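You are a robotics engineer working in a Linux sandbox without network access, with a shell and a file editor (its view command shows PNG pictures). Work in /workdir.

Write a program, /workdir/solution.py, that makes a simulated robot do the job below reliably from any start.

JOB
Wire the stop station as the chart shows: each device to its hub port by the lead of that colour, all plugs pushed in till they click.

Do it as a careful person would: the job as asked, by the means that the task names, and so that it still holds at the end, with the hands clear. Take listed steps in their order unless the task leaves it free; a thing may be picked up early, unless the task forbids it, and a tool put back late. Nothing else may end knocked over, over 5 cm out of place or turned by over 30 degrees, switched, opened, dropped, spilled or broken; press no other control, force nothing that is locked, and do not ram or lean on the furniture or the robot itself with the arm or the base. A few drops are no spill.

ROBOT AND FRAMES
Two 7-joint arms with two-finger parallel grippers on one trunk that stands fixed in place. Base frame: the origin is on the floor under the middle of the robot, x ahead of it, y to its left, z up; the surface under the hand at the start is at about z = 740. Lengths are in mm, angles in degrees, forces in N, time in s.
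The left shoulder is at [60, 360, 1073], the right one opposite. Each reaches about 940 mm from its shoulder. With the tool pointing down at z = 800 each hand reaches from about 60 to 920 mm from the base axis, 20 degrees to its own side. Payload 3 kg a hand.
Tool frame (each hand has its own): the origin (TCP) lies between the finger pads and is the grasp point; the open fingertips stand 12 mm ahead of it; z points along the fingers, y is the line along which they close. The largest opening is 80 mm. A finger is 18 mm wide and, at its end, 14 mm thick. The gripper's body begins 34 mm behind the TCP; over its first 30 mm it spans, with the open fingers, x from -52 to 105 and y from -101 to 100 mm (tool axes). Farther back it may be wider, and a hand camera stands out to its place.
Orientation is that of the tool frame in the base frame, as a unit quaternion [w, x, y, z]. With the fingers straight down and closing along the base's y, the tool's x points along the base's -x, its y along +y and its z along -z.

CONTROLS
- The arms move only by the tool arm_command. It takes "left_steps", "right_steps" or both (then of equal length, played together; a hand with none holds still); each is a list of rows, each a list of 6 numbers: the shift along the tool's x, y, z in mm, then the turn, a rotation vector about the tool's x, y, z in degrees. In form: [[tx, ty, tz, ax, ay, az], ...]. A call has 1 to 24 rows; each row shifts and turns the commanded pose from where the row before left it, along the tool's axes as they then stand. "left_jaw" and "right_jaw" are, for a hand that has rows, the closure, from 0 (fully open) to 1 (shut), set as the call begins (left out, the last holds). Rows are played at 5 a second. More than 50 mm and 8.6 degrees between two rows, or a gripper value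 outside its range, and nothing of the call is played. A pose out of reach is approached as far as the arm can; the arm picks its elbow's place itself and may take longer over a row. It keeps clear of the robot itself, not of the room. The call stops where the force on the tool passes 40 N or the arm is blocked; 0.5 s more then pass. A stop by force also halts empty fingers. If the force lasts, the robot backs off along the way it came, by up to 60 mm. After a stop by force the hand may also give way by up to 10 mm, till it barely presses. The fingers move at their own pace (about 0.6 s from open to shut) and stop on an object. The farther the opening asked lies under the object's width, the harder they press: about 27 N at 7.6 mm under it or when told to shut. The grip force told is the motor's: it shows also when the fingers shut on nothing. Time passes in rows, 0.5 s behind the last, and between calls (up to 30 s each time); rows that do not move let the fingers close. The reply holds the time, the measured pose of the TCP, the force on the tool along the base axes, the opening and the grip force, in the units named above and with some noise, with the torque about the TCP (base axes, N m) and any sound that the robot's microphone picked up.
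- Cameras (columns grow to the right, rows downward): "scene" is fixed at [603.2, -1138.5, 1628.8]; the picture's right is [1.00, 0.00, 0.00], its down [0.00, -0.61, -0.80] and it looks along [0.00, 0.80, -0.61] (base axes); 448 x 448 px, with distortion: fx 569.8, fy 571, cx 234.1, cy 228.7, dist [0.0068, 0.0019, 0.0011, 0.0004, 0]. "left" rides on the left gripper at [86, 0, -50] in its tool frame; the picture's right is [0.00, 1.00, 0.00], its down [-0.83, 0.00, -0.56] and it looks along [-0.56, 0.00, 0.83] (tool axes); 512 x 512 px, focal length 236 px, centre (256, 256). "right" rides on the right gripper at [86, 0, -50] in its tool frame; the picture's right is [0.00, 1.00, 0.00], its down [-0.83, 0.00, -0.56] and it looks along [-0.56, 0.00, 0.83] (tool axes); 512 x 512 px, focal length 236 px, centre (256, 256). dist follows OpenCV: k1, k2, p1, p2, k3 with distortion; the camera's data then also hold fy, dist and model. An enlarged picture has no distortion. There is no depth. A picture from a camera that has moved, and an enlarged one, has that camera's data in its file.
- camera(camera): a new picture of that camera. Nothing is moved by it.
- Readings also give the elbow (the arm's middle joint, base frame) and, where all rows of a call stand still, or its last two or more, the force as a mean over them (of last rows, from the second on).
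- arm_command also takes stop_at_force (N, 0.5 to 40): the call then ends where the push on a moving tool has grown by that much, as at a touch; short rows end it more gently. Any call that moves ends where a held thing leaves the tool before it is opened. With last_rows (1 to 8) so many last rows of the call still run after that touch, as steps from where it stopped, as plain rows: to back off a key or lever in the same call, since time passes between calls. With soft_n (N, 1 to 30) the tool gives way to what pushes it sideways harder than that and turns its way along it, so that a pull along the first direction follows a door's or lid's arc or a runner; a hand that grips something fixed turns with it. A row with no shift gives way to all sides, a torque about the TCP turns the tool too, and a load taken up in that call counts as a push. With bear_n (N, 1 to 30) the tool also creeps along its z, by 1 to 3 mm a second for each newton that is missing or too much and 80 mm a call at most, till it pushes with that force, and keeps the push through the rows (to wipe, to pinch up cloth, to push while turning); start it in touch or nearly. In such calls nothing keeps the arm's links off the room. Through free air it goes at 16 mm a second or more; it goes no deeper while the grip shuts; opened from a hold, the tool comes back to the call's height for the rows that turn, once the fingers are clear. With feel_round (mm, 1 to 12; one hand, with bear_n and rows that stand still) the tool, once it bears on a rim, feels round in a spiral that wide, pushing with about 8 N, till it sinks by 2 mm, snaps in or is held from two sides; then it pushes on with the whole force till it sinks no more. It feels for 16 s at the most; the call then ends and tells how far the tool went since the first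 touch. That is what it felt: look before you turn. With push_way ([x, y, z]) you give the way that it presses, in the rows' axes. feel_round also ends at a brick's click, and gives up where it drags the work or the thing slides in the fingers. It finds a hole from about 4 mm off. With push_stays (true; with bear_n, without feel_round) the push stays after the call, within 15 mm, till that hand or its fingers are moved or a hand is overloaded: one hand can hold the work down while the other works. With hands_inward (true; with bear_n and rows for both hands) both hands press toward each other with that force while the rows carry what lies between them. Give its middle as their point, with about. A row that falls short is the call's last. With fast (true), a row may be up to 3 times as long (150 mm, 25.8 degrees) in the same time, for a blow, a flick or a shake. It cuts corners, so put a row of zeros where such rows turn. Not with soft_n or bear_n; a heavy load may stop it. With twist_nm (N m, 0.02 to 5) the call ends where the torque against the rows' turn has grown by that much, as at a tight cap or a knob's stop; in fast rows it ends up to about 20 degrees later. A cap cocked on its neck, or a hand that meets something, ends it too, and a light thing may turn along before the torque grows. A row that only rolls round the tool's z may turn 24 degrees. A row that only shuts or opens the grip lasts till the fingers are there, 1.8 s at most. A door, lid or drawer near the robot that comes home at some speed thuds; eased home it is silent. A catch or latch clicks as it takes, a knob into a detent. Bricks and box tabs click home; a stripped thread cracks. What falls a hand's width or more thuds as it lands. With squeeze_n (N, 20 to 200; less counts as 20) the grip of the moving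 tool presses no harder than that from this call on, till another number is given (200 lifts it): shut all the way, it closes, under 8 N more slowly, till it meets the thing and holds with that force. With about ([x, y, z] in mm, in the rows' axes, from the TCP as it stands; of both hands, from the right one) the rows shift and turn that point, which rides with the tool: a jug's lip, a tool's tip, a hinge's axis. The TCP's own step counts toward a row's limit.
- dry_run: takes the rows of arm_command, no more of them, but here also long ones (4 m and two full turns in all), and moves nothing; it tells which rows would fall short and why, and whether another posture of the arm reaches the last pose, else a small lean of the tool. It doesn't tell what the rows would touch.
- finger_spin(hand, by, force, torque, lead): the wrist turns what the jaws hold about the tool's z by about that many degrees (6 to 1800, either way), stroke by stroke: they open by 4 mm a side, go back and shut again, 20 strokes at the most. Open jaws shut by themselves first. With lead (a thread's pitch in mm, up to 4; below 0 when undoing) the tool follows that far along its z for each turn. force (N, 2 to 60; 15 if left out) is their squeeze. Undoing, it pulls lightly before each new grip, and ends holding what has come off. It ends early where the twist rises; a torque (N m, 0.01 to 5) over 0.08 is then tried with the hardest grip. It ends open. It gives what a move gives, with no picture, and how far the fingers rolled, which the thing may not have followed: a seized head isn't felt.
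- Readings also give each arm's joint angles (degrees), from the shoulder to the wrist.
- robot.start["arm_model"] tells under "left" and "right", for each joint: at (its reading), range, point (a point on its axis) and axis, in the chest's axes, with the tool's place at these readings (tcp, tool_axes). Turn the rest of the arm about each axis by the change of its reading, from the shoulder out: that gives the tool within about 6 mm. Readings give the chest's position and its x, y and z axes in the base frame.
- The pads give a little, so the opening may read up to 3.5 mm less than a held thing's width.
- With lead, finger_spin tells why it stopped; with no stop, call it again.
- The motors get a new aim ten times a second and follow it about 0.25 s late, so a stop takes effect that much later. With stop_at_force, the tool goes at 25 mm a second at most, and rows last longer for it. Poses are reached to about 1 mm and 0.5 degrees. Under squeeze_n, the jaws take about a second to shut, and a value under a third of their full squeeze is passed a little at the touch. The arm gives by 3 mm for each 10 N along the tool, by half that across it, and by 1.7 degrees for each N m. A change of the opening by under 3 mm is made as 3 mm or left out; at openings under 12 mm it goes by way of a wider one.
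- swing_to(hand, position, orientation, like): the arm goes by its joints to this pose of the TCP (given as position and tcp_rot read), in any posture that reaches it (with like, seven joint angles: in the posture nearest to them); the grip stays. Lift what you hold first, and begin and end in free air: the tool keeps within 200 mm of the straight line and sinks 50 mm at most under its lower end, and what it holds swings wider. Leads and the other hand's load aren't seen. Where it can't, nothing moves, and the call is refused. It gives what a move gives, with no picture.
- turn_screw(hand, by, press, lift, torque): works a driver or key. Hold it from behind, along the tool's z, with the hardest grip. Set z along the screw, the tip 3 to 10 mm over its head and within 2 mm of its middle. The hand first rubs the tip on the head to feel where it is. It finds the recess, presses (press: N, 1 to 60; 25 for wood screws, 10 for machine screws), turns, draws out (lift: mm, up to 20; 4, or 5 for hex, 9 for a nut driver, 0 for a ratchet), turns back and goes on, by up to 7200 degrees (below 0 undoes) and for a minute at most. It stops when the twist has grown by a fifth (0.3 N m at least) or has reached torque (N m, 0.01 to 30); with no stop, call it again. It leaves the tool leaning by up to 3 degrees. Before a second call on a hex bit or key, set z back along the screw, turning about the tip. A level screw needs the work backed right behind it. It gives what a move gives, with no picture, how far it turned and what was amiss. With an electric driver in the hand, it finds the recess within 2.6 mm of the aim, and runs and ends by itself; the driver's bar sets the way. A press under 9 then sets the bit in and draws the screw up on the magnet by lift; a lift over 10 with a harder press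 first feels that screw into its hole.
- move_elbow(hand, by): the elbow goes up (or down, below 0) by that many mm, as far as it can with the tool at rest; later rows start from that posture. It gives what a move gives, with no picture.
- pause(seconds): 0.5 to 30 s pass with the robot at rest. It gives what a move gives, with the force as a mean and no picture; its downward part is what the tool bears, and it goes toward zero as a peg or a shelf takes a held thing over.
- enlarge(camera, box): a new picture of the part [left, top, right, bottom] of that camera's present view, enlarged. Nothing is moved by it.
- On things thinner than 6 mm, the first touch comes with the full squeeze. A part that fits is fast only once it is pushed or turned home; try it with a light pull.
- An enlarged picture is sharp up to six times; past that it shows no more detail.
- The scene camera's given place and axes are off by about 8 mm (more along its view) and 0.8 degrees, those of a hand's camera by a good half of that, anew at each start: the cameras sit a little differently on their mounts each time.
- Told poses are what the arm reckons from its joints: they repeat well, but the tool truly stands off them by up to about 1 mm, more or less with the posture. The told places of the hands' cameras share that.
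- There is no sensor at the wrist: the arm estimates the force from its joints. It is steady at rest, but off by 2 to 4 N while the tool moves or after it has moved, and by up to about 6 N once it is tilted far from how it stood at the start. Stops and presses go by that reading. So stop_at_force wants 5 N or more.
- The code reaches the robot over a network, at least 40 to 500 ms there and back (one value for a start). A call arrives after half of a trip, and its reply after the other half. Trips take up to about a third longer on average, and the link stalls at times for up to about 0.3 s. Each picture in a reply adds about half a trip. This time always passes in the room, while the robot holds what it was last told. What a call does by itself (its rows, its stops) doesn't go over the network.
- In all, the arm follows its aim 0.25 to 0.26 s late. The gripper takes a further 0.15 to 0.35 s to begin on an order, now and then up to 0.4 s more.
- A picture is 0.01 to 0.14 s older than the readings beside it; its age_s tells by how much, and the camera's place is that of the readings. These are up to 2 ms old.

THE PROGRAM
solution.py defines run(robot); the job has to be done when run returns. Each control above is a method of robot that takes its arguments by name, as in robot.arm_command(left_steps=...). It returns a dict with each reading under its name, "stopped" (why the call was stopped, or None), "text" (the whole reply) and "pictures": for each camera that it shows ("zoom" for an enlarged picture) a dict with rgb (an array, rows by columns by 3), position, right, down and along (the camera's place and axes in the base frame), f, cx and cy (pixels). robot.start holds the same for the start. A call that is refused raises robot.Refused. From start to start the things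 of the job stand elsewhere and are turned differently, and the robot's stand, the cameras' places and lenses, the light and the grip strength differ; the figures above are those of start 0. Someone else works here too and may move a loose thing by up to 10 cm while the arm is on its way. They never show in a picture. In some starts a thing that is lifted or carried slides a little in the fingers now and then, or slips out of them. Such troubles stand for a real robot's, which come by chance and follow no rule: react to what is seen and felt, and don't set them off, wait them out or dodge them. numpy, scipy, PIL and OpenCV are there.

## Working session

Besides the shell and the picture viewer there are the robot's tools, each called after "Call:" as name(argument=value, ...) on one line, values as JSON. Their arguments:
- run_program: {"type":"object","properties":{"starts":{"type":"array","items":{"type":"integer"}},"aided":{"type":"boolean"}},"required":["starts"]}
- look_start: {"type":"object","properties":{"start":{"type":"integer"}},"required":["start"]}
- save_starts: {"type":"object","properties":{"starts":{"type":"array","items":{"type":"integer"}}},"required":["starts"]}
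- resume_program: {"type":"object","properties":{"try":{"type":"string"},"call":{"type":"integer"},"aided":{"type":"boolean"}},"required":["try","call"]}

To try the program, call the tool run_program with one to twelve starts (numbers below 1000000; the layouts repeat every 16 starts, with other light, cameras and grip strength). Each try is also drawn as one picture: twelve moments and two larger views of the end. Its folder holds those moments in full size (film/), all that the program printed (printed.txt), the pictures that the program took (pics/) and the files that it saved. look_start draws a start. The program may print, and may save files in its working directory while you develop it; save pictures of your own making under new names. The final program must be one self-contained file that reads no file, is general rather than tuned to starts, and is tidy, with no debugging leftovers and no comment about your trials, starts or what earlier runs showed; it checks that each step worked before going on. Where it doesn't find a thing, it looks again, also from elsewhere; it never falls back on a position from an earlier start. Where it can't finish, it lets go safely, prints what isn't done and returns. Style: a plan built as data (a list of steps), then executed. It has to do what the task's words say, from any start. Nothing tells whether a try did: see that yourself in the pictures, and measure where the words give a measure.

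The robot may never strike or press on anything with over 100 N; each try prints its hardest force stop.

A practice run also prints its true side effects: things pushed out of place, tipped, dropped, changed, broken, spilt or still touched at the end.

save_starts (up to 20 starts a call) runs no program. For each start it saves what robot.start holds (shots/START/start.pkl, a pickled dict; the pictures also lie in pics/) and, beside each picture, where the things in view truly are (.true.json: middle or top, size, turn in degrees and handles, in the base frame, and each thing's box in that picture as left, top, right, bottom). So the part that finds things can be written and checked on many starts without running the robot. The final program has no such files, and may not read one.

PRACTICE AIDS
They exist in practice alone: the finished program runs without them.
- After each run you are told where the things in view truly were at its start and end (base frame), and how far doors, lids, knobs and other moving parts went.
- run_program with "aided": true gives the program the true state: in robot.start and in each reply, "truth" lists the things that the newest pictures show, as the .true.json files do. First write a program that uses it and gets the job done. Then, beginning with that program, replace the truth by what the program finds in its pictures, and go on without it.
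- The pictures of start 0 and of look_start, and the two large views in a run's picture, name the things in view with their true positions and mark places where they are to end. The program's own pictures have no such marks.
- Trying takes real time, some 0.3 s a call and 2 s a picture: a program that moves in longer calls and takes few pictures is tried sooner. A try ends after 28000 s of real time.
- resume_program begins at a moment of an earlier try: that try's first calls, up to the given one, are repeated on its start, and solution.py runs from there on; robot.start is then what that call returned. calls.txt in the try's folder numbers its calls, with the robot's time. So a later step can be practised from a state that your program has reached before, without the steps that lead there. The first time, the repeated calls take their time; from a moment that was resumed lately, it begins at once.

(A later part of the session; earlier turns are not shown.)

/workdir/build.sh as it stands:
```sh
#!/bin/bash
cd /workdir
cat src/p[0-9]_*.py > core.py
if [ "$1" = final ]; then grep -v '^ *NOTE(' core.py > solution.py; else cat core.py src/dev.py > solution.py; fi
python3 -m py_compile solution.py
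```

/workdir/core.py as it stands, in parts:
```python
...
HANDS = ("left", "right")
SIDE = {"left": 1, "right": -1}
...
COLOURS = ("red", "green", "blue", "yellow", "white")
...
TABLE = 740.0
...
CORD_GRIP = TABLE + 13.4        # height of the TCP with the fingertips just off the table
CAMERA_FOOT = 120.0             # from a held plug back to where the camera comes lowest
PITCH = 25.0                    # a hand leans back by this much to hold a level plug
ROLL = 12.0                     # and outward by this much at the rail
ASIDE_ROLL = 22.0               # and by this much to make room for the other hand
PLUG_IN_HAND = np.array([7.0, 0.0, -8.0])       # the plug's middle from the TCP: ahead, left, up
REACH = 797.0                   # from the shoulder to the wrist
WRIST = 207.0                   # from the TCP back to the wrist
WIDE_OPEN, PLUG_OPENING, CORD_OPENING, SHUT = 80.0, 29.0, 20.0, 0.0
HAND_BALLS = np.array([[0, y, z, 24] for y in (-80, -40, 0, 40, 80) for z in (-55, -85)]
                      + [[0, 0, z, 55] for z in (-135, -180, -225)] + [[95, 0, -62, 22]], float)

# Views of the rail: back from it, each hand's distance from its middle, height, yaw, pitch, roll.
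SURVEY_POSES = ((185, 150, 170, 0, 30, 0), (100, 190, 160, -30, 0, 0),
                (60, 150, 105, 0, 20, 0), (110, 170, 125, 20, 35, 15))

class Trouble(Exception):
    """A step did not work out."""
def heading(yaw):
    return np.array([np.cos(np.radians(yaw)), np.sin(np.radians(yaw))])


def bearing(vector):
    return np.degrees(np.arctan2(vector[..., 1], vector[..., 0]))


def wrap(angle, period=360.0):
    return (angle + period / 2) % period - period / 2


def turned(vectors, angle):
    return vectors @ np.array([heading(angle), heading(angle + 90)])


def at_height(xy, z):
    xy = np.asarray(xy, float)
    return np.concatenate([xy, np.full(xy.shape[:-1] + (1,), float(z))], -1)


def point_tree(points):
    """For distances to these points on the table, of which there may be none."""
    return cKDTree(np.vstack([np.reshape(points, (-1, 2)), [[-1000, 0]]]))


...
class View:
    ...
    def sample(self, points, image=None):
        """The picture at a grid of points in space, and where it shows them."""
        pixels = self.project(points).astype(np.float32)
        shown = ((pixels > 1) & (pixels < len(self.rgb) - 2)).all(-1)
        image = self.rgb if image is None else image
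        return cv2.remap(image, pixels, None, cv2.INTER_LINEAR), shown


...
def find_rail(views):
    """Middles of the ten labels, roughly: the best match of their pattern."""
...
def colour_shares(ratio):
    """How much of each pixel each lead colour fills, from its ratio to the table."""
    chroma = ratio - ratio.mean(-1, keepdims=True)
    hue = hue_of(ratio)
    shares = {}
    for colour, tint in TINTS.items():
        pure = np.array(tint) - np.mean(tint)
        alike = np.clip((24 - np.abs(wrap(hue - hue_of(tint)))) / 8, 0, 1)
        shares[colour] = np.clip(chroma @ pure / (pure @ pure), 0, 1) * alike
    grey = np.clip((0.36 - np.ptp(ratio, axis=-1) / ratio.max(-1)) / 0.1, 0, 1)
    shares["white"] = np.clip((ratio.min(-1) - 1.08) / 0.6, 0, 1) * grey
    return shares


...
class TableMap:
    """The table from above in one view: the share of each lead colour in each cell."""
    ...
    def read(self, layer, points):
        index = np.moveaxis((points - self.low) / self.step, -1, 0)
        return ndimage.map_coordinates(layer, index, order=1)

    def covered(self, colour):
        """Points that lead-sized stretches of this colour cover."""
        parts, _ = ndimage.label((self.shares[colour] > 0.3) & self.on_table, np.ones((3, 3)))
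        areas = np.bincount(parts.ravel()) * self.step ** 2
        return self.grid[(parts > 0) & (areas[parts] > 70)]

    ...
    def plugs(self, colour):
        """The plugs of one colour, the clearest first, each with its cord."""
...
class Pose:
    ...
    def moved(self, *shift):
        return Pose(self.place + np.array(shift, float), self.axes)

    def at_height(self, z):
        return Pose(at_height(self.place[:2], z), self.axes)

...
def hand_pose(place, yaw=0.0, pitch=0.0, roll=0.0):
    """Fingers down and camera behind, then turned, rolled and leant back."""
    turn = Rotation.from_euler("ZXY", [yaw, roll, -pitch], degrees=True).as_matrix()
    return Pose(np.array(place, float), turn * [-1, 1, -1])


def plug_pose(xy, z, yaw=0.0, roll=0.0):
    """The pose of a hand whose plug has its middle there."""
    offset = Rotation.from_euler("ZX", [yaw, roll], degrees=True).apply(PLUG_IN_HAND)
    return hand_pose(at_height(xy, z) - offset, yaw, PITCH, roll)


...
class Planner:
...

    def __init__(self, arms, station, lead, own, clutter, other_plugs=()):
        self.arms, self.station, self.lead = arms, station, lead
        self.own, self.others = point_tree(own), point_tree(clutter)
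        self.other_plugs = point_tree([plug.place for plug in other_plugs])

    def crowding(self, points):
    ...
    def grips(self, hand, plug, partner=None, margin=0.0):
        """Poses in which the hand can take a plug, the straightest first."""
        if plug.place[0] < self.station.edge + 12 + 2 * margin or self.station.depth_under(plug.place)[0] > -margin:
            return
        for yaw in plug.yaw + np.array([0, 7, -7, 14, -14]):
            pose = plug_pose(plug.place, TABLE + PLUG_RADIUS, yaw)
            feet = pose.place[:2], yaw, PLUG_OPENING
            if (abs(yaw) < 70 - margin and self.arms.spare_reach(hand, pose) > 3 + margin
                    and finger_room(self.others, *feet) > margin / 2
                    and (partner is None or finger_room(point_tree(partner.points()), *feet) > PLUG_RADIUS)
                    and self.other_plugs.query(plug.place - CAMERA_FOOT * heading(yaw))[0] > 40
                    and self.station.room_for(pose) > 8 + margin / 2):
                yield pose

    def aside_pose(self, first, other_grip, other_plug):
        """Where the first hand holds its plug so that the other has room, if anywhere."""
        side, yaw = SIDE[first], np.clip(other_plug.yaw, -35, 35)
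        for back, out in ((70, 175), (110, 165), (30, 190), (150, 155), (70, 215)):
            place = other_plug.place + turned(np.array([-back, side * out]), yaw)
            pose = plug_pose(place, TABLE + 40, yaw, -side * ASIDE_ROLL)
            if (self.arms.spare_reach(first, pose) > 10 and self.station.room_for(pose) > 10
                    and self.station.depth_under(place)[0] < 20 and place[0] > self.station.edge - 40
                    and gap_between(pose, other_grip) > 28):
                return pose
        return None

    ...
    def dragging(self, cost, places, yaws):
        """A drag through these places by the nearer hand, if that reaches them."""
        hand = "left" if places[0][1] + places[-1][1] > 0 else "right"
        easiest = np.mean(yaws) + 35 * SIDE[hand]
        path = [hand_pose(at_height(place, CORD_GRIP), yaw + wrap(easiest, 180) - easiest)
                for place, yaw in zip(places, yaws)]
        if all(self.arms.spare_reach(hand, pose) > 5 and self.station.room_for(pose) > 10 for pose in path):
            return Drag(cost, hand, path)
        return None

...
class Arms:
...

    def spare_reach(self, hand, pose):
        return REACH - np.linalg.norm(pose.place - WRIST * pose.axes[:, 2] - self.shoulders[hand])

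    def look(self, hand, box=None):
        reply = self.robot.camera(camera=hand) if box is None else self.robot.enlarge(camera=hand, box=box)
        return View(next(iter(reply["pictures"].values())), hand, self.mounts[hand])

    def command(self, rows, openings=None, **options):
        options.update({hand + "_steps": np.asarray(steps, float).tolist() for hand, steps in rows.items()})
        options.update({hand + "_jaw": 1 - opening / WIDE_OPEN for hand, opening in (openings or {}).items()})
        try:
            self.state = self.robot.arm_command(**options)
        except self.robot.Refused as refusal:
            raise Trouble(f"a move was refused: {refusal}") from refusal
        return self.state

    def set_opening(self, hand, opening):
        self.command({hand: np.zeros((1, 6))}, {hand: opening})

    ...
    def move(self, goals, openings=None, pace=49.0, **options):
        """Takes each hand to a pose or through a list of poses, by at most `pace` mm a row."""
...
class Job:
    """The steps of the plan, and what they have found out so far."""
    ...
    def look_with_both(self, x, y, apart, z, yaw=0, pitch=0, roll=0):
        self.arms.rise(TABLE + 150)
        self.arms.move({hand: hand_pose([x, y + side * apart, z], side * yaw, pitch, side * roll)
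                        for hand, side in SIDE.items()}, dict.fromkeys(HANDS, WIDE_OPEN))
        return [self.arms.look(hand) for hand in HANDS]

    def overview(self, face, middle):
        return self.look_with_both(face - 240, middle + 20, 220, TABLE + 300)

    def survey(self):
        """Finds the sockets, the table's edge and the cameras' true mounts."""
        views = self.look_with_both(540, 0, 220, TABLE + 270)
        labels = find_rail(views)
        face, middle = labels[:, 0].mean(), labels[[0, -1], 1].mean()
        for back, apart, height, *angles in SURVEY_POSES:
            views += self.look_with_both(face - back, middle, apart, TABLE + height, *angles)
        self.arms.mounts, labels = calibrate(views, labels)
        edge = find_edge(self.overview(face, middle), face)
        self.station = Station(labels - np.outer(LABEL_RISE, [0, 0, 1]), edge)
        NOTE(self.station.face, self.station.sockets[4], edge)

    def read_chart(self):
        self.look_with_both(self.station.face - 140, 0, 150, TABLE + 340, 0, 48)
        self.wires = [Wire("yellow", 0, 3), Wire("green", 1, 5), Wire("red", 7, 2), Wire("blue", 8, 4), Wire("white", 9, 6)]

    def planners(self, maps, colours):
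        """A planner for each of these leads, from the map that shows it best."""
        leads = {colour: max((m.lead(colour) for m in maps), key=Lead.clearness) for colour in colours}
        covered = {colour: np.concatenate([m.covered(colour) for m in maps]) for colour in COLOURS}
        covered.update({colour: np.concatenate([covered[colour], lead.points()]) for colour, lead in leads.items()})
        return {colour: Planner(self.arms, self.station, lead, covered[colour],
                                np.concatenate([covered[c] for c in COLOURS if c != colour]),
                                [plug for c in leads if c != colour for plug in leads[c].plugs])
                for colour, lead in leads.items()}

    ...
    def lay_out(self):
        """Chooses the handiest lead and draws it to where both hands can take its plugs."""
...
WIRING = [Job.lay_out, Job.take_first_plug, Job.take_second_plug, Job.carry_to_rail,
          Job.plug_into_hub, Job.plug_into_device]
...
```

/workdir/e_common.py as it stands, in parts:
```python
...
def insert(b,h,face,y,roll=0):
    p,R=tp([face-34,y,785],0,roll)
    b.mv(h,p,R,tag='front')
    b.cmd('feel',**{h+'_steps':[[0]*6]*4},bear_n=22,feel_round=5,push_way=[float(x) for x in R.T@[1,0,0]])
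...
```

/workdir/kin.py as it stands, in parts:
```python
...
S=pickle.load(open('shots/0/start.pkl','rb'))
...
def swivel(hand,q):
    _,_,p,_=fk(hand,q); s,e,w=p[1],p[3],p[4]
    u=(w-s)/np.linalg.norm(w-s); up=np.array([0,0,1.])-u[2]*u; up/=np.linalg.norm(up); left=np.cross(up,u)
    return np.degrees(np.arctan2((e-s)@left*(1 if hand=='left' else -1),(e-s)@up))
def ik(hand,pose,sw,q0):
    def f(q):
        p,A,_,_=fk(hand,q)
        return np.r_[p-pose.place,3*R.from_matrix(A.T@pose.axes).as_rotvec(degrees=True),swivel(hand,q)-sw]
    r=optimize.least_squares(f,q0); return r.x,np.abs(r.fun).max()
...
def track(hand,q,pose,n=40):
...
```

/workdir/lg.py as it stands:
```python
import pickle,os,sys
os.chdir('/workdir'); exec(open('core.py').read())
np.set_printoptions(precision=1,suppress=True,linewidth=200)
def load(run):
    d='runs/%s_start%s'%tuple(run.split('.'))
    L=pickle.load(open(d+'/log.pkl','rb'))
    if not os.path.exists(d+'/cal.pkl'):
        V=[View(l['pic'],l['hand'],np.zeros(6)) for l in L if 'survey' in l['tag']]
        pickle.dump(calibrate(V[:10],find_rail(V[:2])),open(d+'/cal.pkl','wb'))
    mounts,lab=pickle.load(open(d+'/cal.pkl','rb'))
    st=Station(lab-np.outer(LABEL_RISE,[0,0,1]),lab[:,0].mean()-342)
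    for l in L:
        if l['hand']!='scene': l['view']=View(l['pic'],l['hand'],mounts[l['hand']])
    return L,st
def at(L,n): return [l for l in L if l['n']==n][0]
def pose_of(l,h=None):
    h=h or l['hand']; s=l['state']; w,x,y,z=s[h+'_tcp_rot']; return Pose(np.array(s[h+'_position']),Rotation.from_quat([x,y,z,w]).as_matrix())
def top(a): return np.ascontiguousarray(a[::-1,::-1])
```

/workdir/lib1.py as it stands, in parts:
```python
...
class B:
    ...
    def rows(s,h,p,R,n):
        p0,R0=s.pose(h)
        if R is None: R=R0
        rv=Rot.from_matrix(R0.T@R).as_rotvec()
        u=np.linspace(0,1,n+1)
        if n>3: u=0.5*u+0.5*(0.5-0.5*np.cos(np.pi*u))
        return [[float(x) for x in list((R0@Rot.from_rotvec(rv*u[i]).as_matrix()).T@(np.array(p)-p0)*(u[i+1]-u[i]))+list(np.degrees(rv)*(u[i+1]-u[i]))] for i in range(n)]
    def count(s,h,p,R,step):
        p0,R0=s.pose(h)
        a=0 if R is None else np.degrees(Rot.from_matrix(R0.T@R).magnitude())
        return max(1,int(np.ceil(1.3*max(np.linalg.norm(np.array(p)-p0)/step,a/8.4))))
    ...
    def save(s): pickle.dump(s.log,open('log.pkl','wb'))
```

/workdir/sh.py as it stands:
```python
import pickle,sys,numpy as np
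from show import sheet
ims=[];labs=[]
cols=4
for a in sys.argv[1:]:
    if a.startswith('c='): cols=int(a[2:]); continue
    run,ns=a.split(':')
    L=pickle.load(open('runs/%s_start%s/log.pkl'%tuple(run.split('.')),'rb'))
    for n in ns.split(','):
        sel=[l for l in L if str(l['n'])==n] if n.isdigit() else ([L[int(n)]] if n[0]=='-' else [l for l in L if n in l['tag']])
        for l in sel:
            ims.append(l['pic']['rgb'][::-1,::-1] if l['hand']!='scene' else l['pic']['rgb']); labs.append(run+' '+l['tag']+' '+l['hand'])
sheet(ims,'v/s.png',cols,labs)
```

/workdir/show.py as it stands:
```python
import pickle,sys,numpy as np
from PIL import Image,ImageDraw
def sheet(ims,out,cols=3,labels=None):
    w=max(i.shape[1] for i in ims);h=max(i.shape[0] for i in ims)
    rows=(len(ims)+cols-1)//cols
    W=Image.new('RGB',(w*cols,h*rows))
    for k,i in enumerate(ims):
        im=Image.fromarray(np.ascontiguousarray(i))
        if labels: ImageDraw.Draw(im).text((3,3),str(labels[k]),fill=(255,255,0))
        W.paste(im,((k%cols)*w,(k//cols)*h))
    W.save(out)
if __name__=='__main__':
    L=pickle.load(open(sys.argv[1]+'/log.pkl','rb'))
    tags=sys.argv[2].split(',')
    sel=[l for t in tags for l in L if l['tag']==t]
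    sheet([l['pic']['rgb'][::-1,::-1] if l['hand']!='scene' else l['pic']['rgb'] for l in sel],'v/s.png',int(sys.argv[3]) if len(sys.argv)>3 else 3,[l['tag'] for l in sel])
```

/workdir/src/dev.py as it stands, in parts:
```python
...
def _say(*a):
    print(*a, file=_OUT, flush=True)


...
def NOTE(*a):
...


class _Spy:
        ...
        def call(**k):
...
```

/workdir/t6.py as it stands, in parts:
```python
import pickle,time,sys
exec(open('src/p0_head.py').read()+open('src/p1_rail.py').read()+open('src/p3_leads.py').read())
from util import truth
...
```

View /workdir/v/s.png

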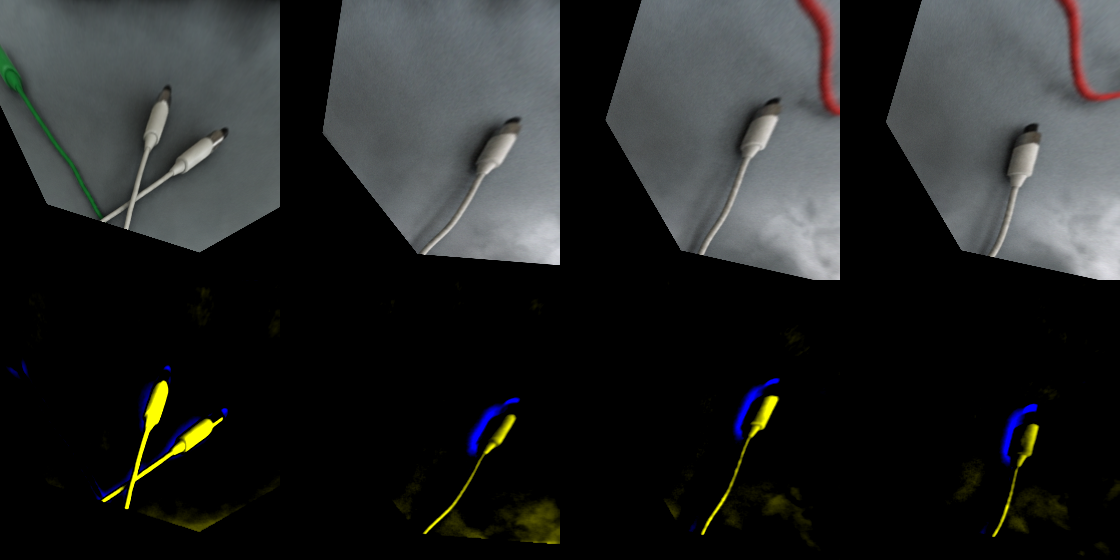

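```bash
cd /workdir && python3 - <<'E'
exec(open('lg.py').read())
ims=[]
for run in ['018.4','018.0','018.2','018.6','018.11','018.1']:
    L,st=load(run); k=0
    for l in L[::-1]:
        if not l['truth'] or 'take' not in l['tag'] and 'lay' not in l['tag']: continue
        P=pose_of(l).place
        ts=[t for t in l['truth'] if t['name']=='white plug' and t['centre'][2]<755 and np.linalg.norm(t['centre'][:2]-P[:2])<(60 if k==0 else 200) and (P[2]<850 if k==0 else P[2]>1000) and P[2]>800]
        if not ts: continue
        c=np.array(ts[0]['centre'][:2]); g=np.stack(np.meshgrid(np.arange(-90,60.),np.arange(-60,60.),indexing='ij'),-1)+c
        rgb,sh=l['view'].sample(at_height(g,TABLE+2.5)); rgb=cv2.GaussianBlur(rgb,(0,0),0.8)
        r=(rgb+2)/(np.median(rgb[sh],0)+2); w=np.log(r[...,0]/r[...,2]); b=np.log(r.mean(-1))
        ims.append(np.vstack([top(rgb),top(np.dstack([128+w*500]*3)),top(np.dstack([128+b*150]*3))]).clip(0,255)); k+=1
        print(run,l['n'],np.median(rgb[sh],0),r[85:92,57:63].mean((0,1)).round(2).tolist())
        if k==2: break
cv2.imwrite('v/s.png',np.hstack(ims)[...,::-1].astype(np.uint8))
E
```

```text
018.4 146 [ 99.1 104.4 106.4] [0.8700000047683716, 0.8199999928474426, 0.7400000095367432]
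018.4 134 [107.6 115.2 119.2] [1.7999999523162842, 1.6799999475479126, 1.5700000524520874]
018.2 49 [62.1 65.3 63.5] [2.069999933242798, 1.9199999570846558, 1.7899999618530273]
018.2 37 [88.6 93.6 92.7] [2.0899999141693115, 1.940000057220459, 1.7999999523162842]
018.6 99 [76.3 84.5 91.1] [2.4600000381469727, 2.2899999618530273, 2.1600000858306885]
018.6 89 [ 95.8 113.  125. ] [2.2200000286102295, 2.049999952316284, 1.909999966621399]
018.11 68 [63.1 61.9 57.6] [2.0399999618530273, 1.909999966621399, 1.7999999523162842]
018.11 56 [87.  85.9 81.2] [2.200000047683716, 2.119999885559082, 2.049999952316284]
```

View /workdir/v/s.png

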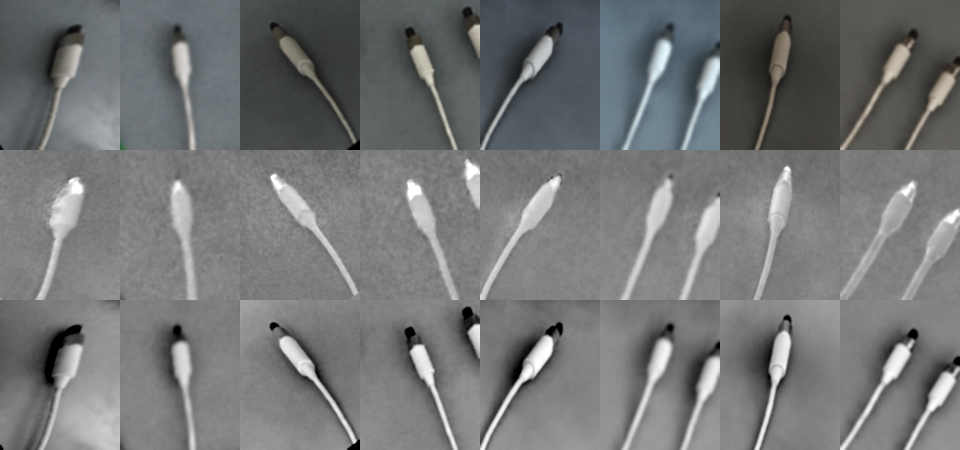

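```bash
cd /workdir && python3 - <<'E'
import re
s=open('src/p3_leads.py').read()
s=s.replace('''    shares["white"] = np.clip((ratio.min(-1) - 1.08) / 0.6, 0, 1) * grey
''','''    bright = np.clip((ratio.min(-1) - 1.08) / 0.6, 0, 1)
    warm = np.clip((ratio[..., 0] / ratio[..., 2] - 1.05) / 0.08, 0, 1) * np.clip((ratio.min(-1) - 0.7) / 0.4, 0, 1)
    shares["white"] = np.minimum(bright + 0.5 * warm, 1) * grey
''')
open('src/p3_leads.py','w').write(s)
E
cat > t12.py <<'E'
exec(open('/workdir/lg.py').read())
import glob
from multiprocessing import Pool
cols=sys.argv[1].split(',')
def one(run):
    L,st=load(run); out=[]
    for l in L:
        if not l['truth'] or not('take' in l['tag'] or 'lay' in l['tag']): continue
        P=pose_of(l); v=l['view']; close=P.place[2]<850
        if P.place[2]<815 or 850<P.place[2]<1030: continue
        try: m=TableMap(v,st,P.place[:2]-130,P.place[:2]+150,1.0) if close else TableMap(v,st,[st.edge-90,v.place[1]-480],[st.face+60,v.place[1]+480],1.5)
        except Trouble: continue
        for c in cols:
            ts=[t for t in l['truth'] if t['name']==c+' plug']
            if any(t['centre'][2]>780 for t in ts) and not close: continue
            want=[t for t in ts if t['centre'][2]<756 and (np.linalg.norm(t['centre'][:2]-P.place[:2]-10*P.axes[:2,2]/.42)<75 if close else abs(t['centre'][1]-v.place[1])<260)]
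            if not want: continue
            got=m.plugs(c)
            for t in want:
                p=min(got,key=lambda p:np.linalg.norm(p.place-t['centre'][:2]),default=None)
                ok=p and np.linalg.norm(p.place-t['centre'][:2])<12 and abs(wrap(p.yaw-t['yaw']+90,180))<15
                out.append((close,bool(ok),*(turned(p.place-t['centre'][:2],-p.yaw) if ok else (0,0)),p.score if ok else 0,run,l['n'],c))
            for p in got:
                if all(np.linalg.norm(p.place-t['centre'][:2])>25 for t in ts) and len(ts)==2: print('FALSE',run,l['n'],c,p.place,round(p.score,2))
    return out
with Pool(2) as p: R=sum(p.map(one,sys.argv[2:]),[])
for close in (True,False):
    r=[x for x in R if x[0]==close]; a=np.array([x[2:5] for x in r if x[1]])
    print('close' if close else 'far',len(a),'/',len(r),'mean',a.mean(0).round(2).tolist(),'sd',a.std(0).round(2).tolist(),'max',np.abs(a).max(0).round(1).tolist(),'missed',[x[5:] for x in r if not x[1]])
E
cp core.py /tmp/core_old.py; time python3 t12.py white 018.0 018.1 018.2 018.4 018.6 018.11; cat src/p[0-9]_*.py > core.py; python3 t12.py white 018.0 018.1 018.2 018.4 018.6 018.11
```

```text
close 17 / 23 mean [-0.72, -0.75, 0.84] sd [1.14, 0.9, 0.07] max [3.8, 3.0, 0.9] missed [('018.4', 96, 'white'), ('018.4', 97, 'white'), ('018.4', 120, 'white'), ('018.4', 121, 'white'), ('018.4', 145, 'white'), ('018.4', 146, 'white')]
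far 70 / 95 mean [-2.0, -1.1, 0.87] sd [2.3, 1.35, 0.08] max [10.9, 6.2, 1.0] missed [('018.0', 139, 'white'), ('018.0', 152, 'white'), ('018.0', 181, 'white'), ('018.0', 181, 'white'), ('018.0', 193, 'white'), ('018.0', 193, 'white'), ('018.0', 225, 'white'), ('018.0', 225, 'white'), ('018.0', 227, 'white'), ('018.0', 227, 'white'), ('018.0', 236, 'white'), ('018.0', 236, 'white'), ('018.0', 238, 'white'), ('018.0', 238, 'white'), ('018.0', 247, 'white'), ('018.0', 247, 'white'), ('018.0', 249, 'white'), ('018.0', 249, 'white'), ('018.0', 258, 'white'), ('018.0', 258, 'white'), ('018.0', 260, 'white'), ('018.0', 260, 'white'), ('018.2', 106, 'white'), ('018.2', 118, 'white'), ('018.2', 131, 'white')]
close 23 / 23 mean [-0.9, -0.99, 0.82] sd [1.06, 1.27, 0.09] max [3.7, 3.6, 0.9] missed []
far 75 / 95 mean [-1.84, -1.04, 0.88] sd [2.08, 1.49, 0.1] max [10.2, 7.5, 1.0] missed [('018.0', 139, 'white'), ('018.0', 152, 'white'), ('018.0', 181, 'white'), ('018.0', 193, 'white'), ('018.0', 193, 'white'), ('018.0', 225, 'white'), ('018.0', 227, 'white'), ('018.0', 236, 'white'), ('018.0', 238, 'white'), ('018.0', 247, 'white'), ('018.0', 247, 'white'), ('018.0', 249, 'white'), ('018.0', 249, 'white'), ('018.0', 258, 'white'), ('018.0', 258, 'white'), ('018.0', 260, 'white'), ('018.0', 260, 'white'), ('018.2', 106, 'white'), ('018.2', 118, 'white'), ('018.2', 131, 'white')]
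real	0m20.169s
user	0m38.696s
sys	0m1.051s
```

```bash
cd /workdir && python3 t12.py red,green,blue,yellow 018.0 018.1 018.2 018.4 018.6 018.11 | cut -c1-900; python3 sh.py c=3 018.0:54,138,225 018.2:106 018.4:159,171
```

```text
close 95 / 101 mean [-2.26, -0.22, 0.86] sd [1.91, 0.95, 0.06] max [6.7, 4.2, 0.9] missed [('018.0', 86, 'green'), ('018.0', 101, 'green'), ('018.1', 101, 'red'), ('018.1', 101, 'red'), ('018.4', 175, 'yellow'), ('018.4', 176, 'yellow')]
far 318 / 319 mean [-2.2, -0.4, 0.91] sd [1.92, 0.78, 0.06] max [9.7, 4.2, 1.0] missed [('018.1', 123, 'red')]
```

View /workdir/v/s.png

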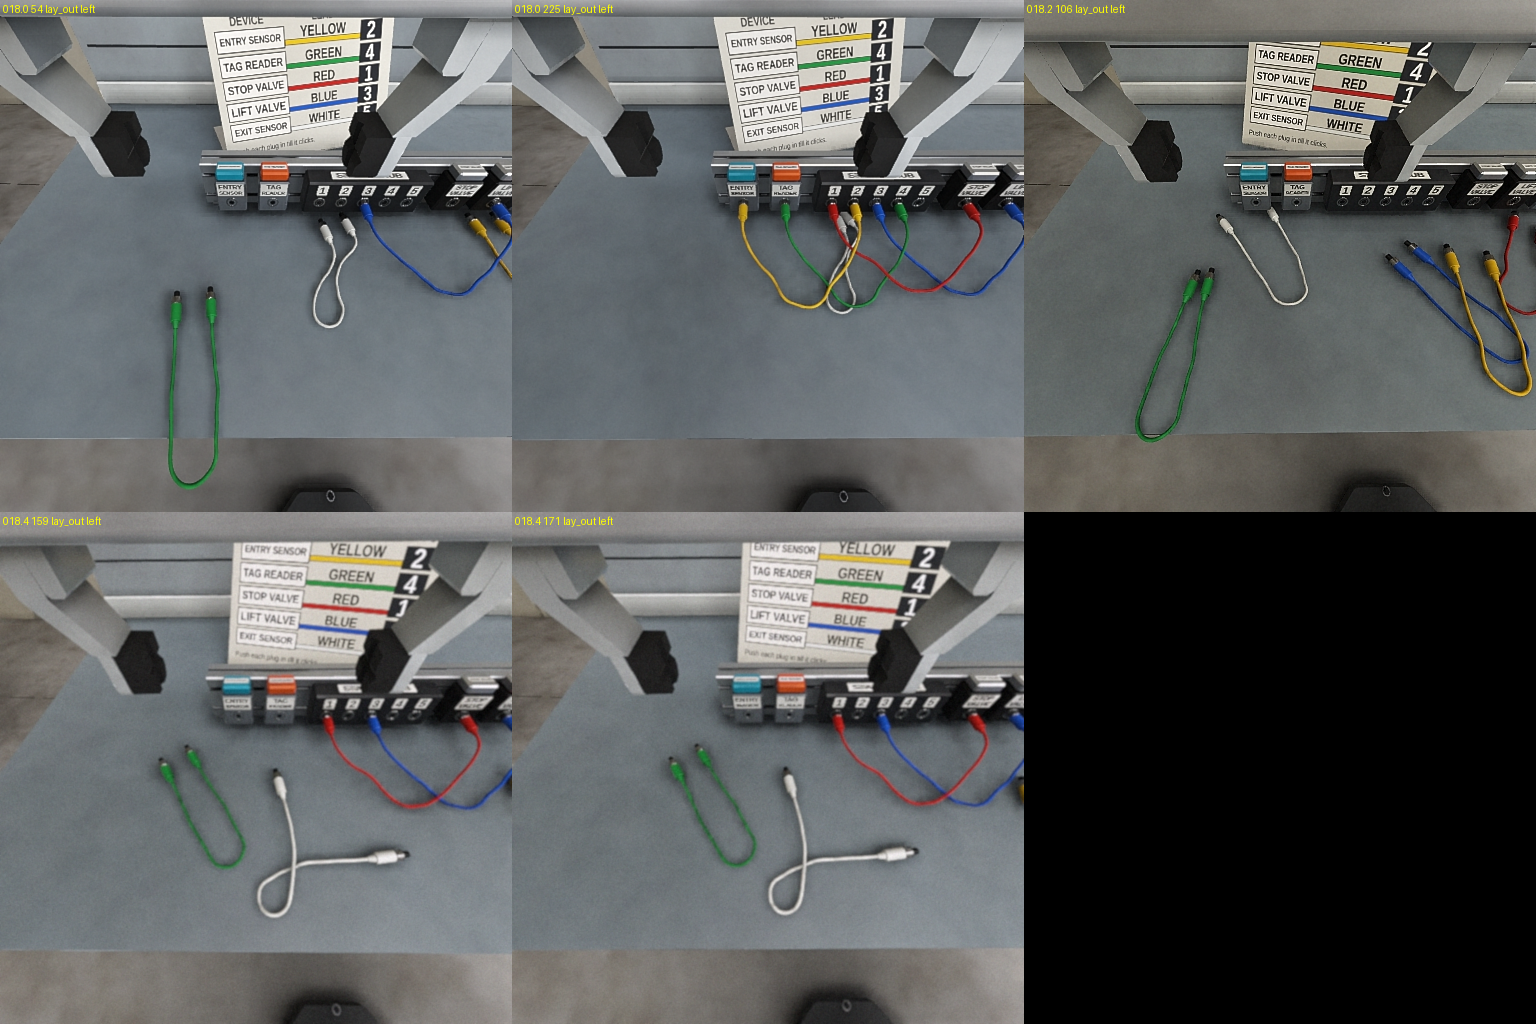

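```bash
cd /workdir && cat > t11.py <<'E'
import pickle,numpy as np,sys
from kin import *
import core
from core import *
np.set_printoptions(precision=0,suppress=True,linewidth=200)
rng={h:np.array(S['arm_model'][h]['range']) for h in HANDS}
def margin(h,qs): 
    m=np.minimum(qs-rng[h][:,0],rng[h][:,1]-qs).min(0); return m.min(),m.argmin()+1
face=770;h='left'
for pitch,sw in ((15,25),(15,50),(10,0),(10,25),(10,50)):
    core.PITCH=pitch
    home=ik(h,hand_pose([face-240,SIDE[h]*220,1040]),sw,np.array([-77,47,107,132,-47,73,55.]))[0]
    print('PITCH',pitch,'SW',sw,home)
    for x in (450,550,700):
        out=[]
        for y in (-200,0,250):
          for yaw in (-40,0,30):
                P=plug_pose([x,y],747.5,yaw)
                qs=track(h,home,P.moved(0,0,100),15); qs=np.vstack([qs,track(h,qs[-1],P,4)])
                m,j=margin(h,qs)
                out.append('%3.0f j%d s%3.0f w%3.0f'%(m,j,swivel(h,qs[-1]),qs[-1][5]))
          out.append('#')
        print(x,' | '.join(out))
E
python3 t11.py; ls runs/018_start11/film | head -20
```

```text
PITCH 15 SW 25 [-89.  24. 110. 131. -27.  60.  37.]
450  40 j4 s 29 w 31 |  20 j7 s 31 w 45 |  27 j3 s-38 w 43 | # |  32 j4 s 18 w 13 |  16 j3 s-21 w  9 |  21 j3 s-24 w 17 | # |  16 j4 s 19 w  6 | -19 j3 s  1 w-19 |  14 j4 s-16 w-10 | #
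550  35 j2 s 35 w 37 |  34 j7 s 31 w 47 |   9 j7 s 31 w 58 | # |  40 j4 s 26 w 21 |  29 j7 s 23 w 30 |   3 j7 s 25 w 41 | # |  32 j4 s 25 w 12 |  30 j4 s 18 w 16 |   8 j7 s 19 w 26 | #
700   9 j2 s 45 w 55 |  19 j2 s 27 w 53 |   7 j4 s162 w 65 | # |  34 j2 s 37 w 34 |  38 j2 s 30 w 39 |  24 j7 s 28 w 48 | # |  41 j2 s 37 w 27 |  43 j4 s 26 w 25 |  32 j7 s 23 w 33 | #
PITCH 15 SW 50 [-76.  47. 104. 129. -48.  73.  52.]
450  32 j2 s 49 w 45 |  17 j7 s 42 w 53 |  -7 j7 s 40 w 60 | # |  36 j4 s 48 w 39 |  11 j7 s 38 w 43 | -13 j7 s 34 w 47 | # |  18 j4 s 58 w 40 |  18 j4 s 45 w 41 |  -5 j7 s 35 w 41 | #
550  25 j2 s 53 w 47 |  29 j2 s 46 w 55 |   6 j7 s 43 w 63 | # |  34 j2 s 52 w 40 |  26 j7 s 43 w 45 |  -0 j7 s 38 w 51 | # |  33 j2 s 58 w 40 |  34 j4 s 46 w 40 |   8 j7 s 39 w 43 | #
700   4 j2 s-119 w 59 | -26 j4 s-145 w 73 |   4 j4 s 30 w 66 | # |  23 j2 s 58 w 46 |  29 j2 s 48 w 50 |  21 j7 s 44 w 57 | # |  25 j2 s 61 w 44 |  34 j2 s 49 w 43 |  27 j7 s 43 w 47 | #
PITCH 10 SW 0 [-163.    8.  180.  132.    0.   55.   17.]
450 -29 j3 s  7 w 23 | -29 j3 s  6 w 31 | -29 j3 s  6 w 40 | # | -26 j3 s  1 w  3 | -26 j3 s -0 w 11 | -27 j3 s  2 w 20 | # | -40 j3 s 11 w -8 | -17 j3 s-10 w-11 | -21 j3 s -5 w  1 | #
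550 -27 j3 s  8 w 31 | -26 j3 s  5 w 38 | -25 j3 s  4 w 47 | # | -25 j3 s  3 w 12 | -23 j3 s  0 w 17 | -23 j3 s  0 w 24 | # | -23 j3 s  4 w  3 | -16 j3 s -2 w  0 | -17 j3 s -5 w  6 | #
700 -26 j3 s-174 w 63 | -93 j4 s176 w112 | -1445 j3 s  7 w214 | # | -24 j3 s  5 w 29 | -20 j3 s  1 w 31 | -19 j3 s -2 w 38 | # | -20 j3 s  3 w 19 | -16 j3 s -2 w 17 | -16 j3 s -4 w 21 | #
PITCH 10 SW 25 [-89.  24. 110. 131. -27.  60.  37.]
450  41 j4 s 32 w 37 |  27 j7 s 30 w 44 |  26 j3 s-36 w 44 | # |  34 j4 s 22 w 19 |  22 j7 s 21 w 27 |  21 j3 s-24 w 21 | # |  17 j4 s 20 w 11 |  13 j4 s  4 w  4 |  -1 j3 s -7 w -4 | #
550  33 j2 s 37 w 43 |  34 j2 s 33 w 49 |  13 j7 s 31 w 56 | # |  41 j4 s 30 w 28 |  37 j7 s 25 w 32 |  10 j7 s 25 w 39 | # |  34 j4 s 28 w 20 |  32 j4 s 19 w 19 |  19 j7 s 19 w 24 | #
700  -7 j4 s174 w 70 |   4 j4 s-175 w 69 | -80 j4 s146 w103 | # |  33 j2 s 39 w 41 |  36 j2 s 32 w 43 |  30 j7 s 30 w 49 | # |  41 j2 s 38 w 34 |  43 j4 s 29 w 31 |  39 j7 s 25 w 35 | #
PITCH 10 SW 50 [-76.  47. 104. 129. -48.  73.  52.]
450  31 j2 s 51 w 49 |  23 j7 s 44 w 53 |  -3 j7 s 41 w 57 | # |  38 j4 s 48 w 42 |  18 j7 s 40 w 42 |  -8 j7 s 35 w 44 | # |  20 j4 s 57 w 44 |  20 j4 s 45 w 40 |   2 j7 s 36 w 38 | #
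550  24 j2 s 54 w 53 |  27 j2 s 47 w 57 |  10 j7 s 44 w 62 | # |  34 j2 s 52 w 45 |  32 j7 s 44 w 46 |   5 j7 s 40 w 49 | # |  34 j2 s 57 w 44 |  36 j4 s 47 w 42 |  15 j7 s 40 w 42 | #
700   2 j4 s-162 w 66 | -64 j4 s-154 w 90 | -1410 j3 s-46 w-222 | # |  22 j2 s 58 w 52 |  27 j2 s 50 w 53 |  25 j7 s 45 w 57 | # |  26 j2 s 60 w 49 |  33 j2 s 50 w 47 |  33 j7 s 44 w 48 | #
00_0s.png
01_25s.png
02_46s.png
03_70s.png
04_98s.png
05_123s.png
06_146s.png
07_185s.png
08_233s.png
09_290s.png
10_347s.png
11_418s.png
```

```bash
cd /workdir && cat > t13.py <<'E'
import numpy as np
from kin import *
import core
from core import *
from multiprocessing import Pool
np.set_printoptions(precision=0,suppress=True,linewidth=200)
h='left'; rng=np.array(S['arm_model'][h]['range'])
home=ik(h,hand_pose([530,220,1040]),50,np.array([-77,47,107,132,-47,73,55.]))[0]
def one(k):
    r=np.random.default_rng(k); kind=k%3
    x,y=r.uniform(300 if kind==0 else 400,780),r.uniform(-350,600)
    yaw=r.uniform(-170,70) if kind==0 else r.uniform(-60,60)
    P=hand_pose([x,y,753.4],yaw) if kind==0 else hand_pose([x,y,755.5 if kind==1 else 788],yaw,15,0 if kind==1 else -22)
    st=np.linalg.norm(P.place-WRIST*P.axes[:,2]-[60,360,1073])
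    if st>797: return None
    qs=track(h,home,P.moved(0,0,100),20); qs=np.vstack([qs,track(h,qs[-1],P,4)])
    m=np.minimum(qs-rng[:,0],rng[:,1]-qs).min(0)
    return [kind,x,y,yaw,st,*m,*qs[-1]]
with Pool(2) as p: D=np.array([d for d in p.map(one,range(1500)) if d])
np.save('/tmp/D.npy',D)
for kind in range(3):
    d=D[D[:,0]==kind]; r=np.hypot(d[:,1]-60,d[:,2]-360); a=np.degrees(np.arctan2(d[:,2]-360,d[:,1]-60))
    sel=(d[:,18]>90)&(d[:,18]<140)
    A=np.c_[np.ones(len(d)),d[:,4],d[:,3]-a]; c=np.linalg.lstsq(A[sel],119-d[sel,18],rcond=None)[0]
    print(kind,len(d),(c/-c[2]).round(3).tolist(),c[2].round(2),'res',np.abs(A[sel]@c-119+d[sel,18]).max().round(1))
    for j in range(6):
        b=d[:,5+j]<6
        if b.any(): print('  j',j+1,b.sum(),'stretch',np.percentile(d[b,4],[0,50,90,100]),'x',np.percentile(d[b,1],[0,50,100]),'y',np.percentile(d[b,2],[0,50,100]),'yaw-a',np.percentile((d[:,3]-a)[b],[0,50,100]))
    print('  j6 min',np.percentile(d[:,17],[0,5,50]))
E
time python3 t13.py
```

```text
0 434 [24.366, 0.096, -1.0] -0.94 res 4.2
  j 4 8 stretch [284. 298. 311. 311.] x [300. 318. 349.] y [235. 395. 466.] yaw-a [-186. -100.   86.]
  j6 min [17. 40. 60.]
1 441 [-4.673, 0.122, -1.0] -0.93 res 6.1
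  j6 min [38. 39. 45.]
2 473 [1.203, 0.099, -1.0] -1.29 res 17.0
  j 2 1 stretch [792. 792. 792. 792.] x [675. 675. 675.] y [-252. -252. -252.] yaw-a [29. 29. 29.]
  j 6 1 stretch [344. 344. 344. 344.] x [403. 403. 403.] y [140. 140. 140.] yaw-a [82. 82. 82.]
  j6 min [-35.  24.  34.]
real	0m8.556s
user	0m16.572s
sys	0m0.077s
```

```bash
cd /workdir && python3 - <<'E'
def sub(f,*pairs):
    s=open(f).read()
    for a,b in zip(pairs[::2],pairs[1::2]):
        assert s.count(a)==1,(f,a,s.count(a))
        s=s.replace(a,b)
    open(f,'w').write(s)
import inspect
open('ed.py','w').write('''def sub(f,*pairs):
    f='/workdir/src/'+[n for n in __import__('os').listdir('/workdir/src') if n.startswith(f)][0]
    s=open(f).read()
    for a,b in zip(pairs[::2],pairs[1::2]):
        assert s.count(a)==1,(f,a,s.count(a))
        s=s.replace(a,b)
    open(f,'w').write(s)
def cut(f,start,end,new):
    f='/workdir/src/'+[n for n in __import__('os').listdir('/workdir/src') if n.startswith(f)][0]
    s=open(f).read(); assert s.count(start)==1,(f,start,s.count(start))
    i=s.index(start); j=s.index(end,i+1) if end else len(s)
    open(f,'w').write(s[:i]+new+s[j:])
''')
E
python3 - <<'E'
import sys; sys.path.insert(0,'/workdir')
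from ed import *
sub('p0','''CAMERA_FOOT = 120.0             # from a held plug back to where the camera comes lowest
PITCH = 25.0 ''','''PITCH = 15.0 ''',
'''REACH = 797.0                   # from the shoulder to the wrist
''','''STRETCH = (330.0, 797.0)        # least and most from the shoulder to the wrist
ELBOW_OUT = [-76, 47, 104, 129, -48, 73, 52]    # a posture that keeps the wrists bent and apart
''',
'''+ [[95, 0, -62, 22]], float)''','''+ [[95, 0, -62, 22], [-30, 0, -62, 22]], float)''',
'''((185, 150, 170, 0, 30, 0), (100, 190, 160, -30, 0, 0),
                (60, 150, 105, 0, 20, 0), (110, 170, 125, 20, 35, 15))''','''((185, 150, 170, -5, 30, 0), (100, 190, 160, -30, 0, 0),
                (60, 150, 105, 0, 15, 0), (110, 190, 125, 10, 25, 15))''')
cut('p5','    def spare_reach(','    def look(','''    def spare_reach(self, hand, pose):
        """How far the arm stays from the ends of its reach, and its wrist from the end of its turn."""
        arm = pose.place - self.shoulders[hand]
        stretch = np.linalg.norm(arm - WRIST * pose.axes[:, 2])
        outward = wrap(SIDE[hand] * (bearing(-pose.axes[:, 0]) - bearing(arm)) + 60) - 60
        return min(STRETCH[1] - stretch, stretch - STRETCH[0], 3 * (0.115 * stretch - 4 - outward))

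''')
cut('p5','    def command(','    def set_opening(','''    def call(self, control, **options):
        try:
            self.state = getattr(self.robot, control)(**options)
        except self.robot.Refused as refusal:
            raise Trouble(f"a move was refused: {refusal}") from refusal
        return self.state

    def command(self, rows, openings=None, **options):
        options.update({hand + "_steps": np.asarray(steps, float).tolist() for hand, steps in rows.items()})
        options.update({hand + "_jaw": 1 - opening / WIDE_OPEN for hand, opening in (openings or {}).items()})
        return self.call("arm_command", **options)

    def put_elbows_out(self):
        """Brings arms whose posture has drifted back to the usual one; the hands end where they are."""
        for hand in HANDS:
            if np.abs(np.subtract(self.state[hand + "_joint angles"], ELBOW_OUT)[[2, 4]]).max() > 14:
                self.call("swing_to", hand=hand, position=self.state[hand + "_position"],
                          orientation=self.state[hand + "_tcp_rot"], like=ELBOW_OUT)

''')
sub('p4','''lead, own, clutter, other_plugs=()):''','''lead, own, clutter):''',
'''        self.other_plugs = point_tree([plug.place for plug in other_plugs])
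''','',
'''                    and self.other_plugs.query(plug.place - CAMERA_FOOT * heading(yaw))[0] > 40
''','',
'''easiest = np.mean(yaws) + 35 * SIDE[hand]''','''easiest = np.mean(yaws) + 75 * SIDE[hand]''',
'''        side, yaw = SIDE[first], np.clip(other_plug.yaw, -35, 35)
        for back, out in ((70, 175), (110, 165), (30, 190), (150, 155), (70, 215)):
            place = other_plug.place + turned(np.array([-back, side * out]), yaw)
            pose = plug_pose(place, TABLE + 40, yaw, -side * ASIDE_ROLL)
            if (self.arms.spare_reach(first, pose) > 10 and''','''        side, yaw = SIDE[first], np.clip(other_plug.yaw, -35, 35)
        for (back, out), inward in product(((70, 175), (110, 165), (30, 190), (150, 155), (70, 215)), (0, 15, 30)):
            place = other_plug.place + turned(np.array([-back, side * out]), yaw)
            pose = plug_pose(place, TABLE + 40, yaw - side * inward, -side * ASIDE_ROLL)
            if (self.arms.spare_reach(first, pose) > 20 and''')
sub('p6','''                                np.concatenate([covered[c] for c in COLOURS if c != colour]),
                                [plug for c in leads if c != colour for plug in leads[c].plugs])
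''','''                                np.concatenate([covered[c] for c in COLOURS if c != colour]))
''',
'''        return self.look_with_both(face - 240, middle + 20, 220, TABLE + 300)
''','''        views = self.look_with_both(face - 240, middle + 20, 220, TABLE + 300)
        self.arms.put_elbows_out()
        return views
''',
'''        labels = find_rail(views)
''','''        self.arms.put_elbows_out()
        labels = find_rail(views)
''')
E
cat > e6.py <<'E'
_rs = np.random.default_rng(5)
def run(robot):
    spy = _Spy(robot); job = Job(spy); arms = job.arms
    try:
        NOTE("survey"); job.survey(); NOTE("chart"); job.read_chart()
        _say(arms.state["left_joint angles"], arms.state["right_joint angles"])
        face = job.station.face
        # the hand from the side
        arms.move({"left": hand_pose([face-200, 110, TABLE+200], 0, 0), "right": hand_pose([face-200, -170, TABLE+230], 90, 35)})
        NOTE("side"); arms.look("right")
        for k in range(2):
            NOTE("lay"); job.lay_out()
            for step in WIRING[1:4]:
                NOTE(step.__name__); step(job)
                _say(arms.state["left_joint angles"], arms.state["right_joint angles"])
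            for h in HANDS: NOTE("inhand"); arms.look(h, [206, 290, 306, 390])
            for step in WIRING[4:]:
                NOTE(step.__name__); step(job)
                _say(arms.state["left_joint angles"], arms.state["right_joint angles"])
    except Exception:
        _say(_tb.format_exc())
    finally:
        _pk.dump(_LOG, open("log.pkl", "wb"))
E
cat exp.sh; ./exp.sh e6.py
```

```text
#!/bin/bash
cd /workdir; ./build.sh; cat core.py $1 src/dev.py > solution.py; python3 -m py_compile solution.py
```

Call:
run_program(starts=[1,6,3], aided=true)

```text
start 1: the program ran to its end; ended at 197 s after 119 calls; force stops 0; side effects: ss red lead b is still touched; picture: runs/019_start1/film.png
truly, at the start (base frame, mm): yellow lead middle [452.0, -189.0, 743.0]; yellow plug middle [544.0, -111.0, 747.0], turned -62.0 degrees; yellow plug middle [569.0, -157.0, 747.0], turned -62.0 degrees; green lead middle [598.0, 397.0, 743.0]; green plug middle [716.0, 373.0, 747.0], turned -114.0 degrees; green plug middle [695.0, 325.0, 747.0], turned -114.0 degrees; red lead middle [576.0, -282.0, 743.0]; red plug middle [688.0, -237.0, 747.0], turned -81.0 degrees; red plug middle [697.0, -289.0, 747.0], turned -81.0 degrees; blue lead middle [510.0, 27.0, 743.0]; blue plug middle [620.0, 77.0, 747.0], turned -78.0 degrees; blue plug middle [630.0, 26.0, 747.0], turned -78.0 degrees; white lead middle [597.0, 246.0, 743.0]; white plug middle [716.0, 265.0, 747.0], turned -93.0 degrees; white plug middle [713.0, 213.0, 747.0], turned -93.0 degrees
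truly, at the end (base frame, mm): yellow lead middle [452.0, -189.0, 743.0]; yellow plug middle [544.0, -111.0, 747.0], turned -62.0 degrees; yellow plug middle [569.0, -157.0, 747.0], turned -62.0 degrees; green lead middle [598.0, 397.0, 743.0]; green plug middle [716.0, 373.0, 747.0], turned -114.0 degrees; green plug middle [695.0, 325.0, 747.0], turned -114.0 degrees; red lead middle [480.0, -333.0, 752.0]; red plug middle [624.0, -257.0, 748.0], turned -68.0 degrees; red plug middle [544.0, -423.0, 780.0], turned -86.0 degrees; blue lead middle [630.0, -85.0, 765.0]; blue plug middle [727.0, 35.0, 785.0], turned -90.0 degrees; blue plug middle [726.0, -205.0, 786.0], turned -90.0 degrees; white plug middle [716.0, 265.0, 747.0], turned -93.0 degrees; white plug middle [713.0, 213.0, 747.0], turned -93.0 degrees

start 6: the program ran to its end; ended at 134 s after 80 calls; force stops 0; side effects: none; picture: runs/019_start6/film.png
truly, at the start (base frame, mm): yellow lead middle [487.0, -214.0, 743.0]; yellow plug middle [605.0, -190.0, 747.0], turned -91.0 degrees; yellow plug middle [604.0, -242.0, 747.0], turned -91.0 degrees; green lead middle [620.0, 398.0, 743.0]; green plug middle [740.0, 379.0, 747.0], turned -111.0 degrees; green plug middle [721.0, 331.0, 747.0], turned -111.0 degrees; red lead middle [596.0, -331.0, 743.0]; red plug middle [714.0, -305.0, 747.0], turned -90.0 degrees; red plug middle [714.0, -357.0, 747.0], turned -90.0 degrees; blue lead middle [601.0, 19.0, 743.0]; blue plug middle [721.0, 16.0, 747.0], turned -104.0 degrees; blue plug middle [709.0, -34.0, 747.0], turned -104.0 degrees; white lead middle [560.0, 181.0, 743.0]; white plug middle [679.0, 166.0, 747.0], turned -110.0 degrees; white plug middle [662.0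, 117.0, 747.0], turned -110.0 degrees
truly, at the end (base frame, mm): yellow lead middle [488.0, -215.0, 743.0]; yellow plug middle [607.0, -192.0, 748.0], turned -91.0 degrees; yellow plug middle [604.0, -242.0, 747.0], turned -91.0 degrees; green plug middle [740.0, 379.0, 747.0], turned -111.0 degrees; green plug middle [721.0, 331.0, 747.0], turned -111.0 degrees; red lead middle [596.0, -331.0, 743.0]; red plug middle [714.0, -305.0, 747.0], turned -90.0 degrees; red plug middle [714.0, -357.0, 747.0], turned -90.0 degrees; blue lead middle [542.0, 46.0, 743.0]; blue plug middle [658.0, 34.0, 747.0], turned -107.0 degrees; blue plug middle [656.0, 16.0, 747.0], turned -94.0 degrees; white lead middle [627.0, -163.0, 768.0]; white plug middle [727.0, -45.0, 785.0], turned -90.0 degrees; white plug middle [726.0, -280.0, 785.0], turned -90.0 degrees; wiring chart middle [1016.0, -31.0, 873.0], turned -73.0 degrees

start 3: the program ran to its end; ended at 142 s after 91 calls; force stops 0; side effects: none; picture: runs/019_start3/film.png
truly, at the start (base frame, mm): yellow lead middle [568.0, -183.0, 743.0]; yellow plug middle [673.0, -125.0, 747.0], turned -74.0 degrees; yellow plug middle [688.0, -174.0, 747.0], turned -74.0 degrees; green lead middle [475.0, 270.0, 743.0]; green plug middle [595.0, 285.0, 747.0], turned -95.0 degrees; green plug middle [591.0, 233.0, 747.0], turned -95.0 degrees; red lead middle [576.0, -320.0, 743.0]; red plug middle [671.0, -246.0, 747.0], turned -65.0 degrees; red plug middle [693.0, -293.0, 747.0], turned -65.0 degrees; blue lead middle [599.0, -28.0, 743.0]; blue plug middle [708.0, 22.0, 747.0], turned -78.0 degrees; blue plug middle [719.0, -29.0, 747.0], turned -78.0 degrees; white lead middle [602.0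, 136.0, 743.0]; white plug middle [722.0, 124.0, 747.0], turned -108.0 degrees; white plug middle [706.0, 75.0, 747.0], turned -108.0 degrees
truly, at the end (base frame, mm): yellow lead middle [621.0, 125.0, 767.0]; yellow plug middle [727.0, 225.0, 785.0], turned -90.0 degrees; yellow plug middle [727.0, 25.0, 785.0], turned -90.0 degrees; green lead middle [623.0, 47.0, 765.0]; green plug middle [727.0, 150.0, 785.0], turned -90.0 degrees; green plug middle [727.0, -55.0, 785.0], turned -90.0 degrees; red lead middle [576.0, -320.0, 743.0]; red plug middle [671.0, -246.0, 747.0], turned -65.0 degrees; red plug middle [693.0, -293.0, 747.0], turned -65.0 degrees; blue lead middle [599.0, -28.0, 743.0]; blue plug middle [708.0, 22.0, 747.0], turned -78.0 degrees; blue plug middle [719.0, -29.0, 747.0], turned -78.0 degrees; white lead middle [602.0, 136.0, 743.0]; white plug middle [722.0, 124.0, 747.0], turned -108.0 degrees; white plug middle [706.0, 75.0, 747.0], turned -108.0 degrees
```

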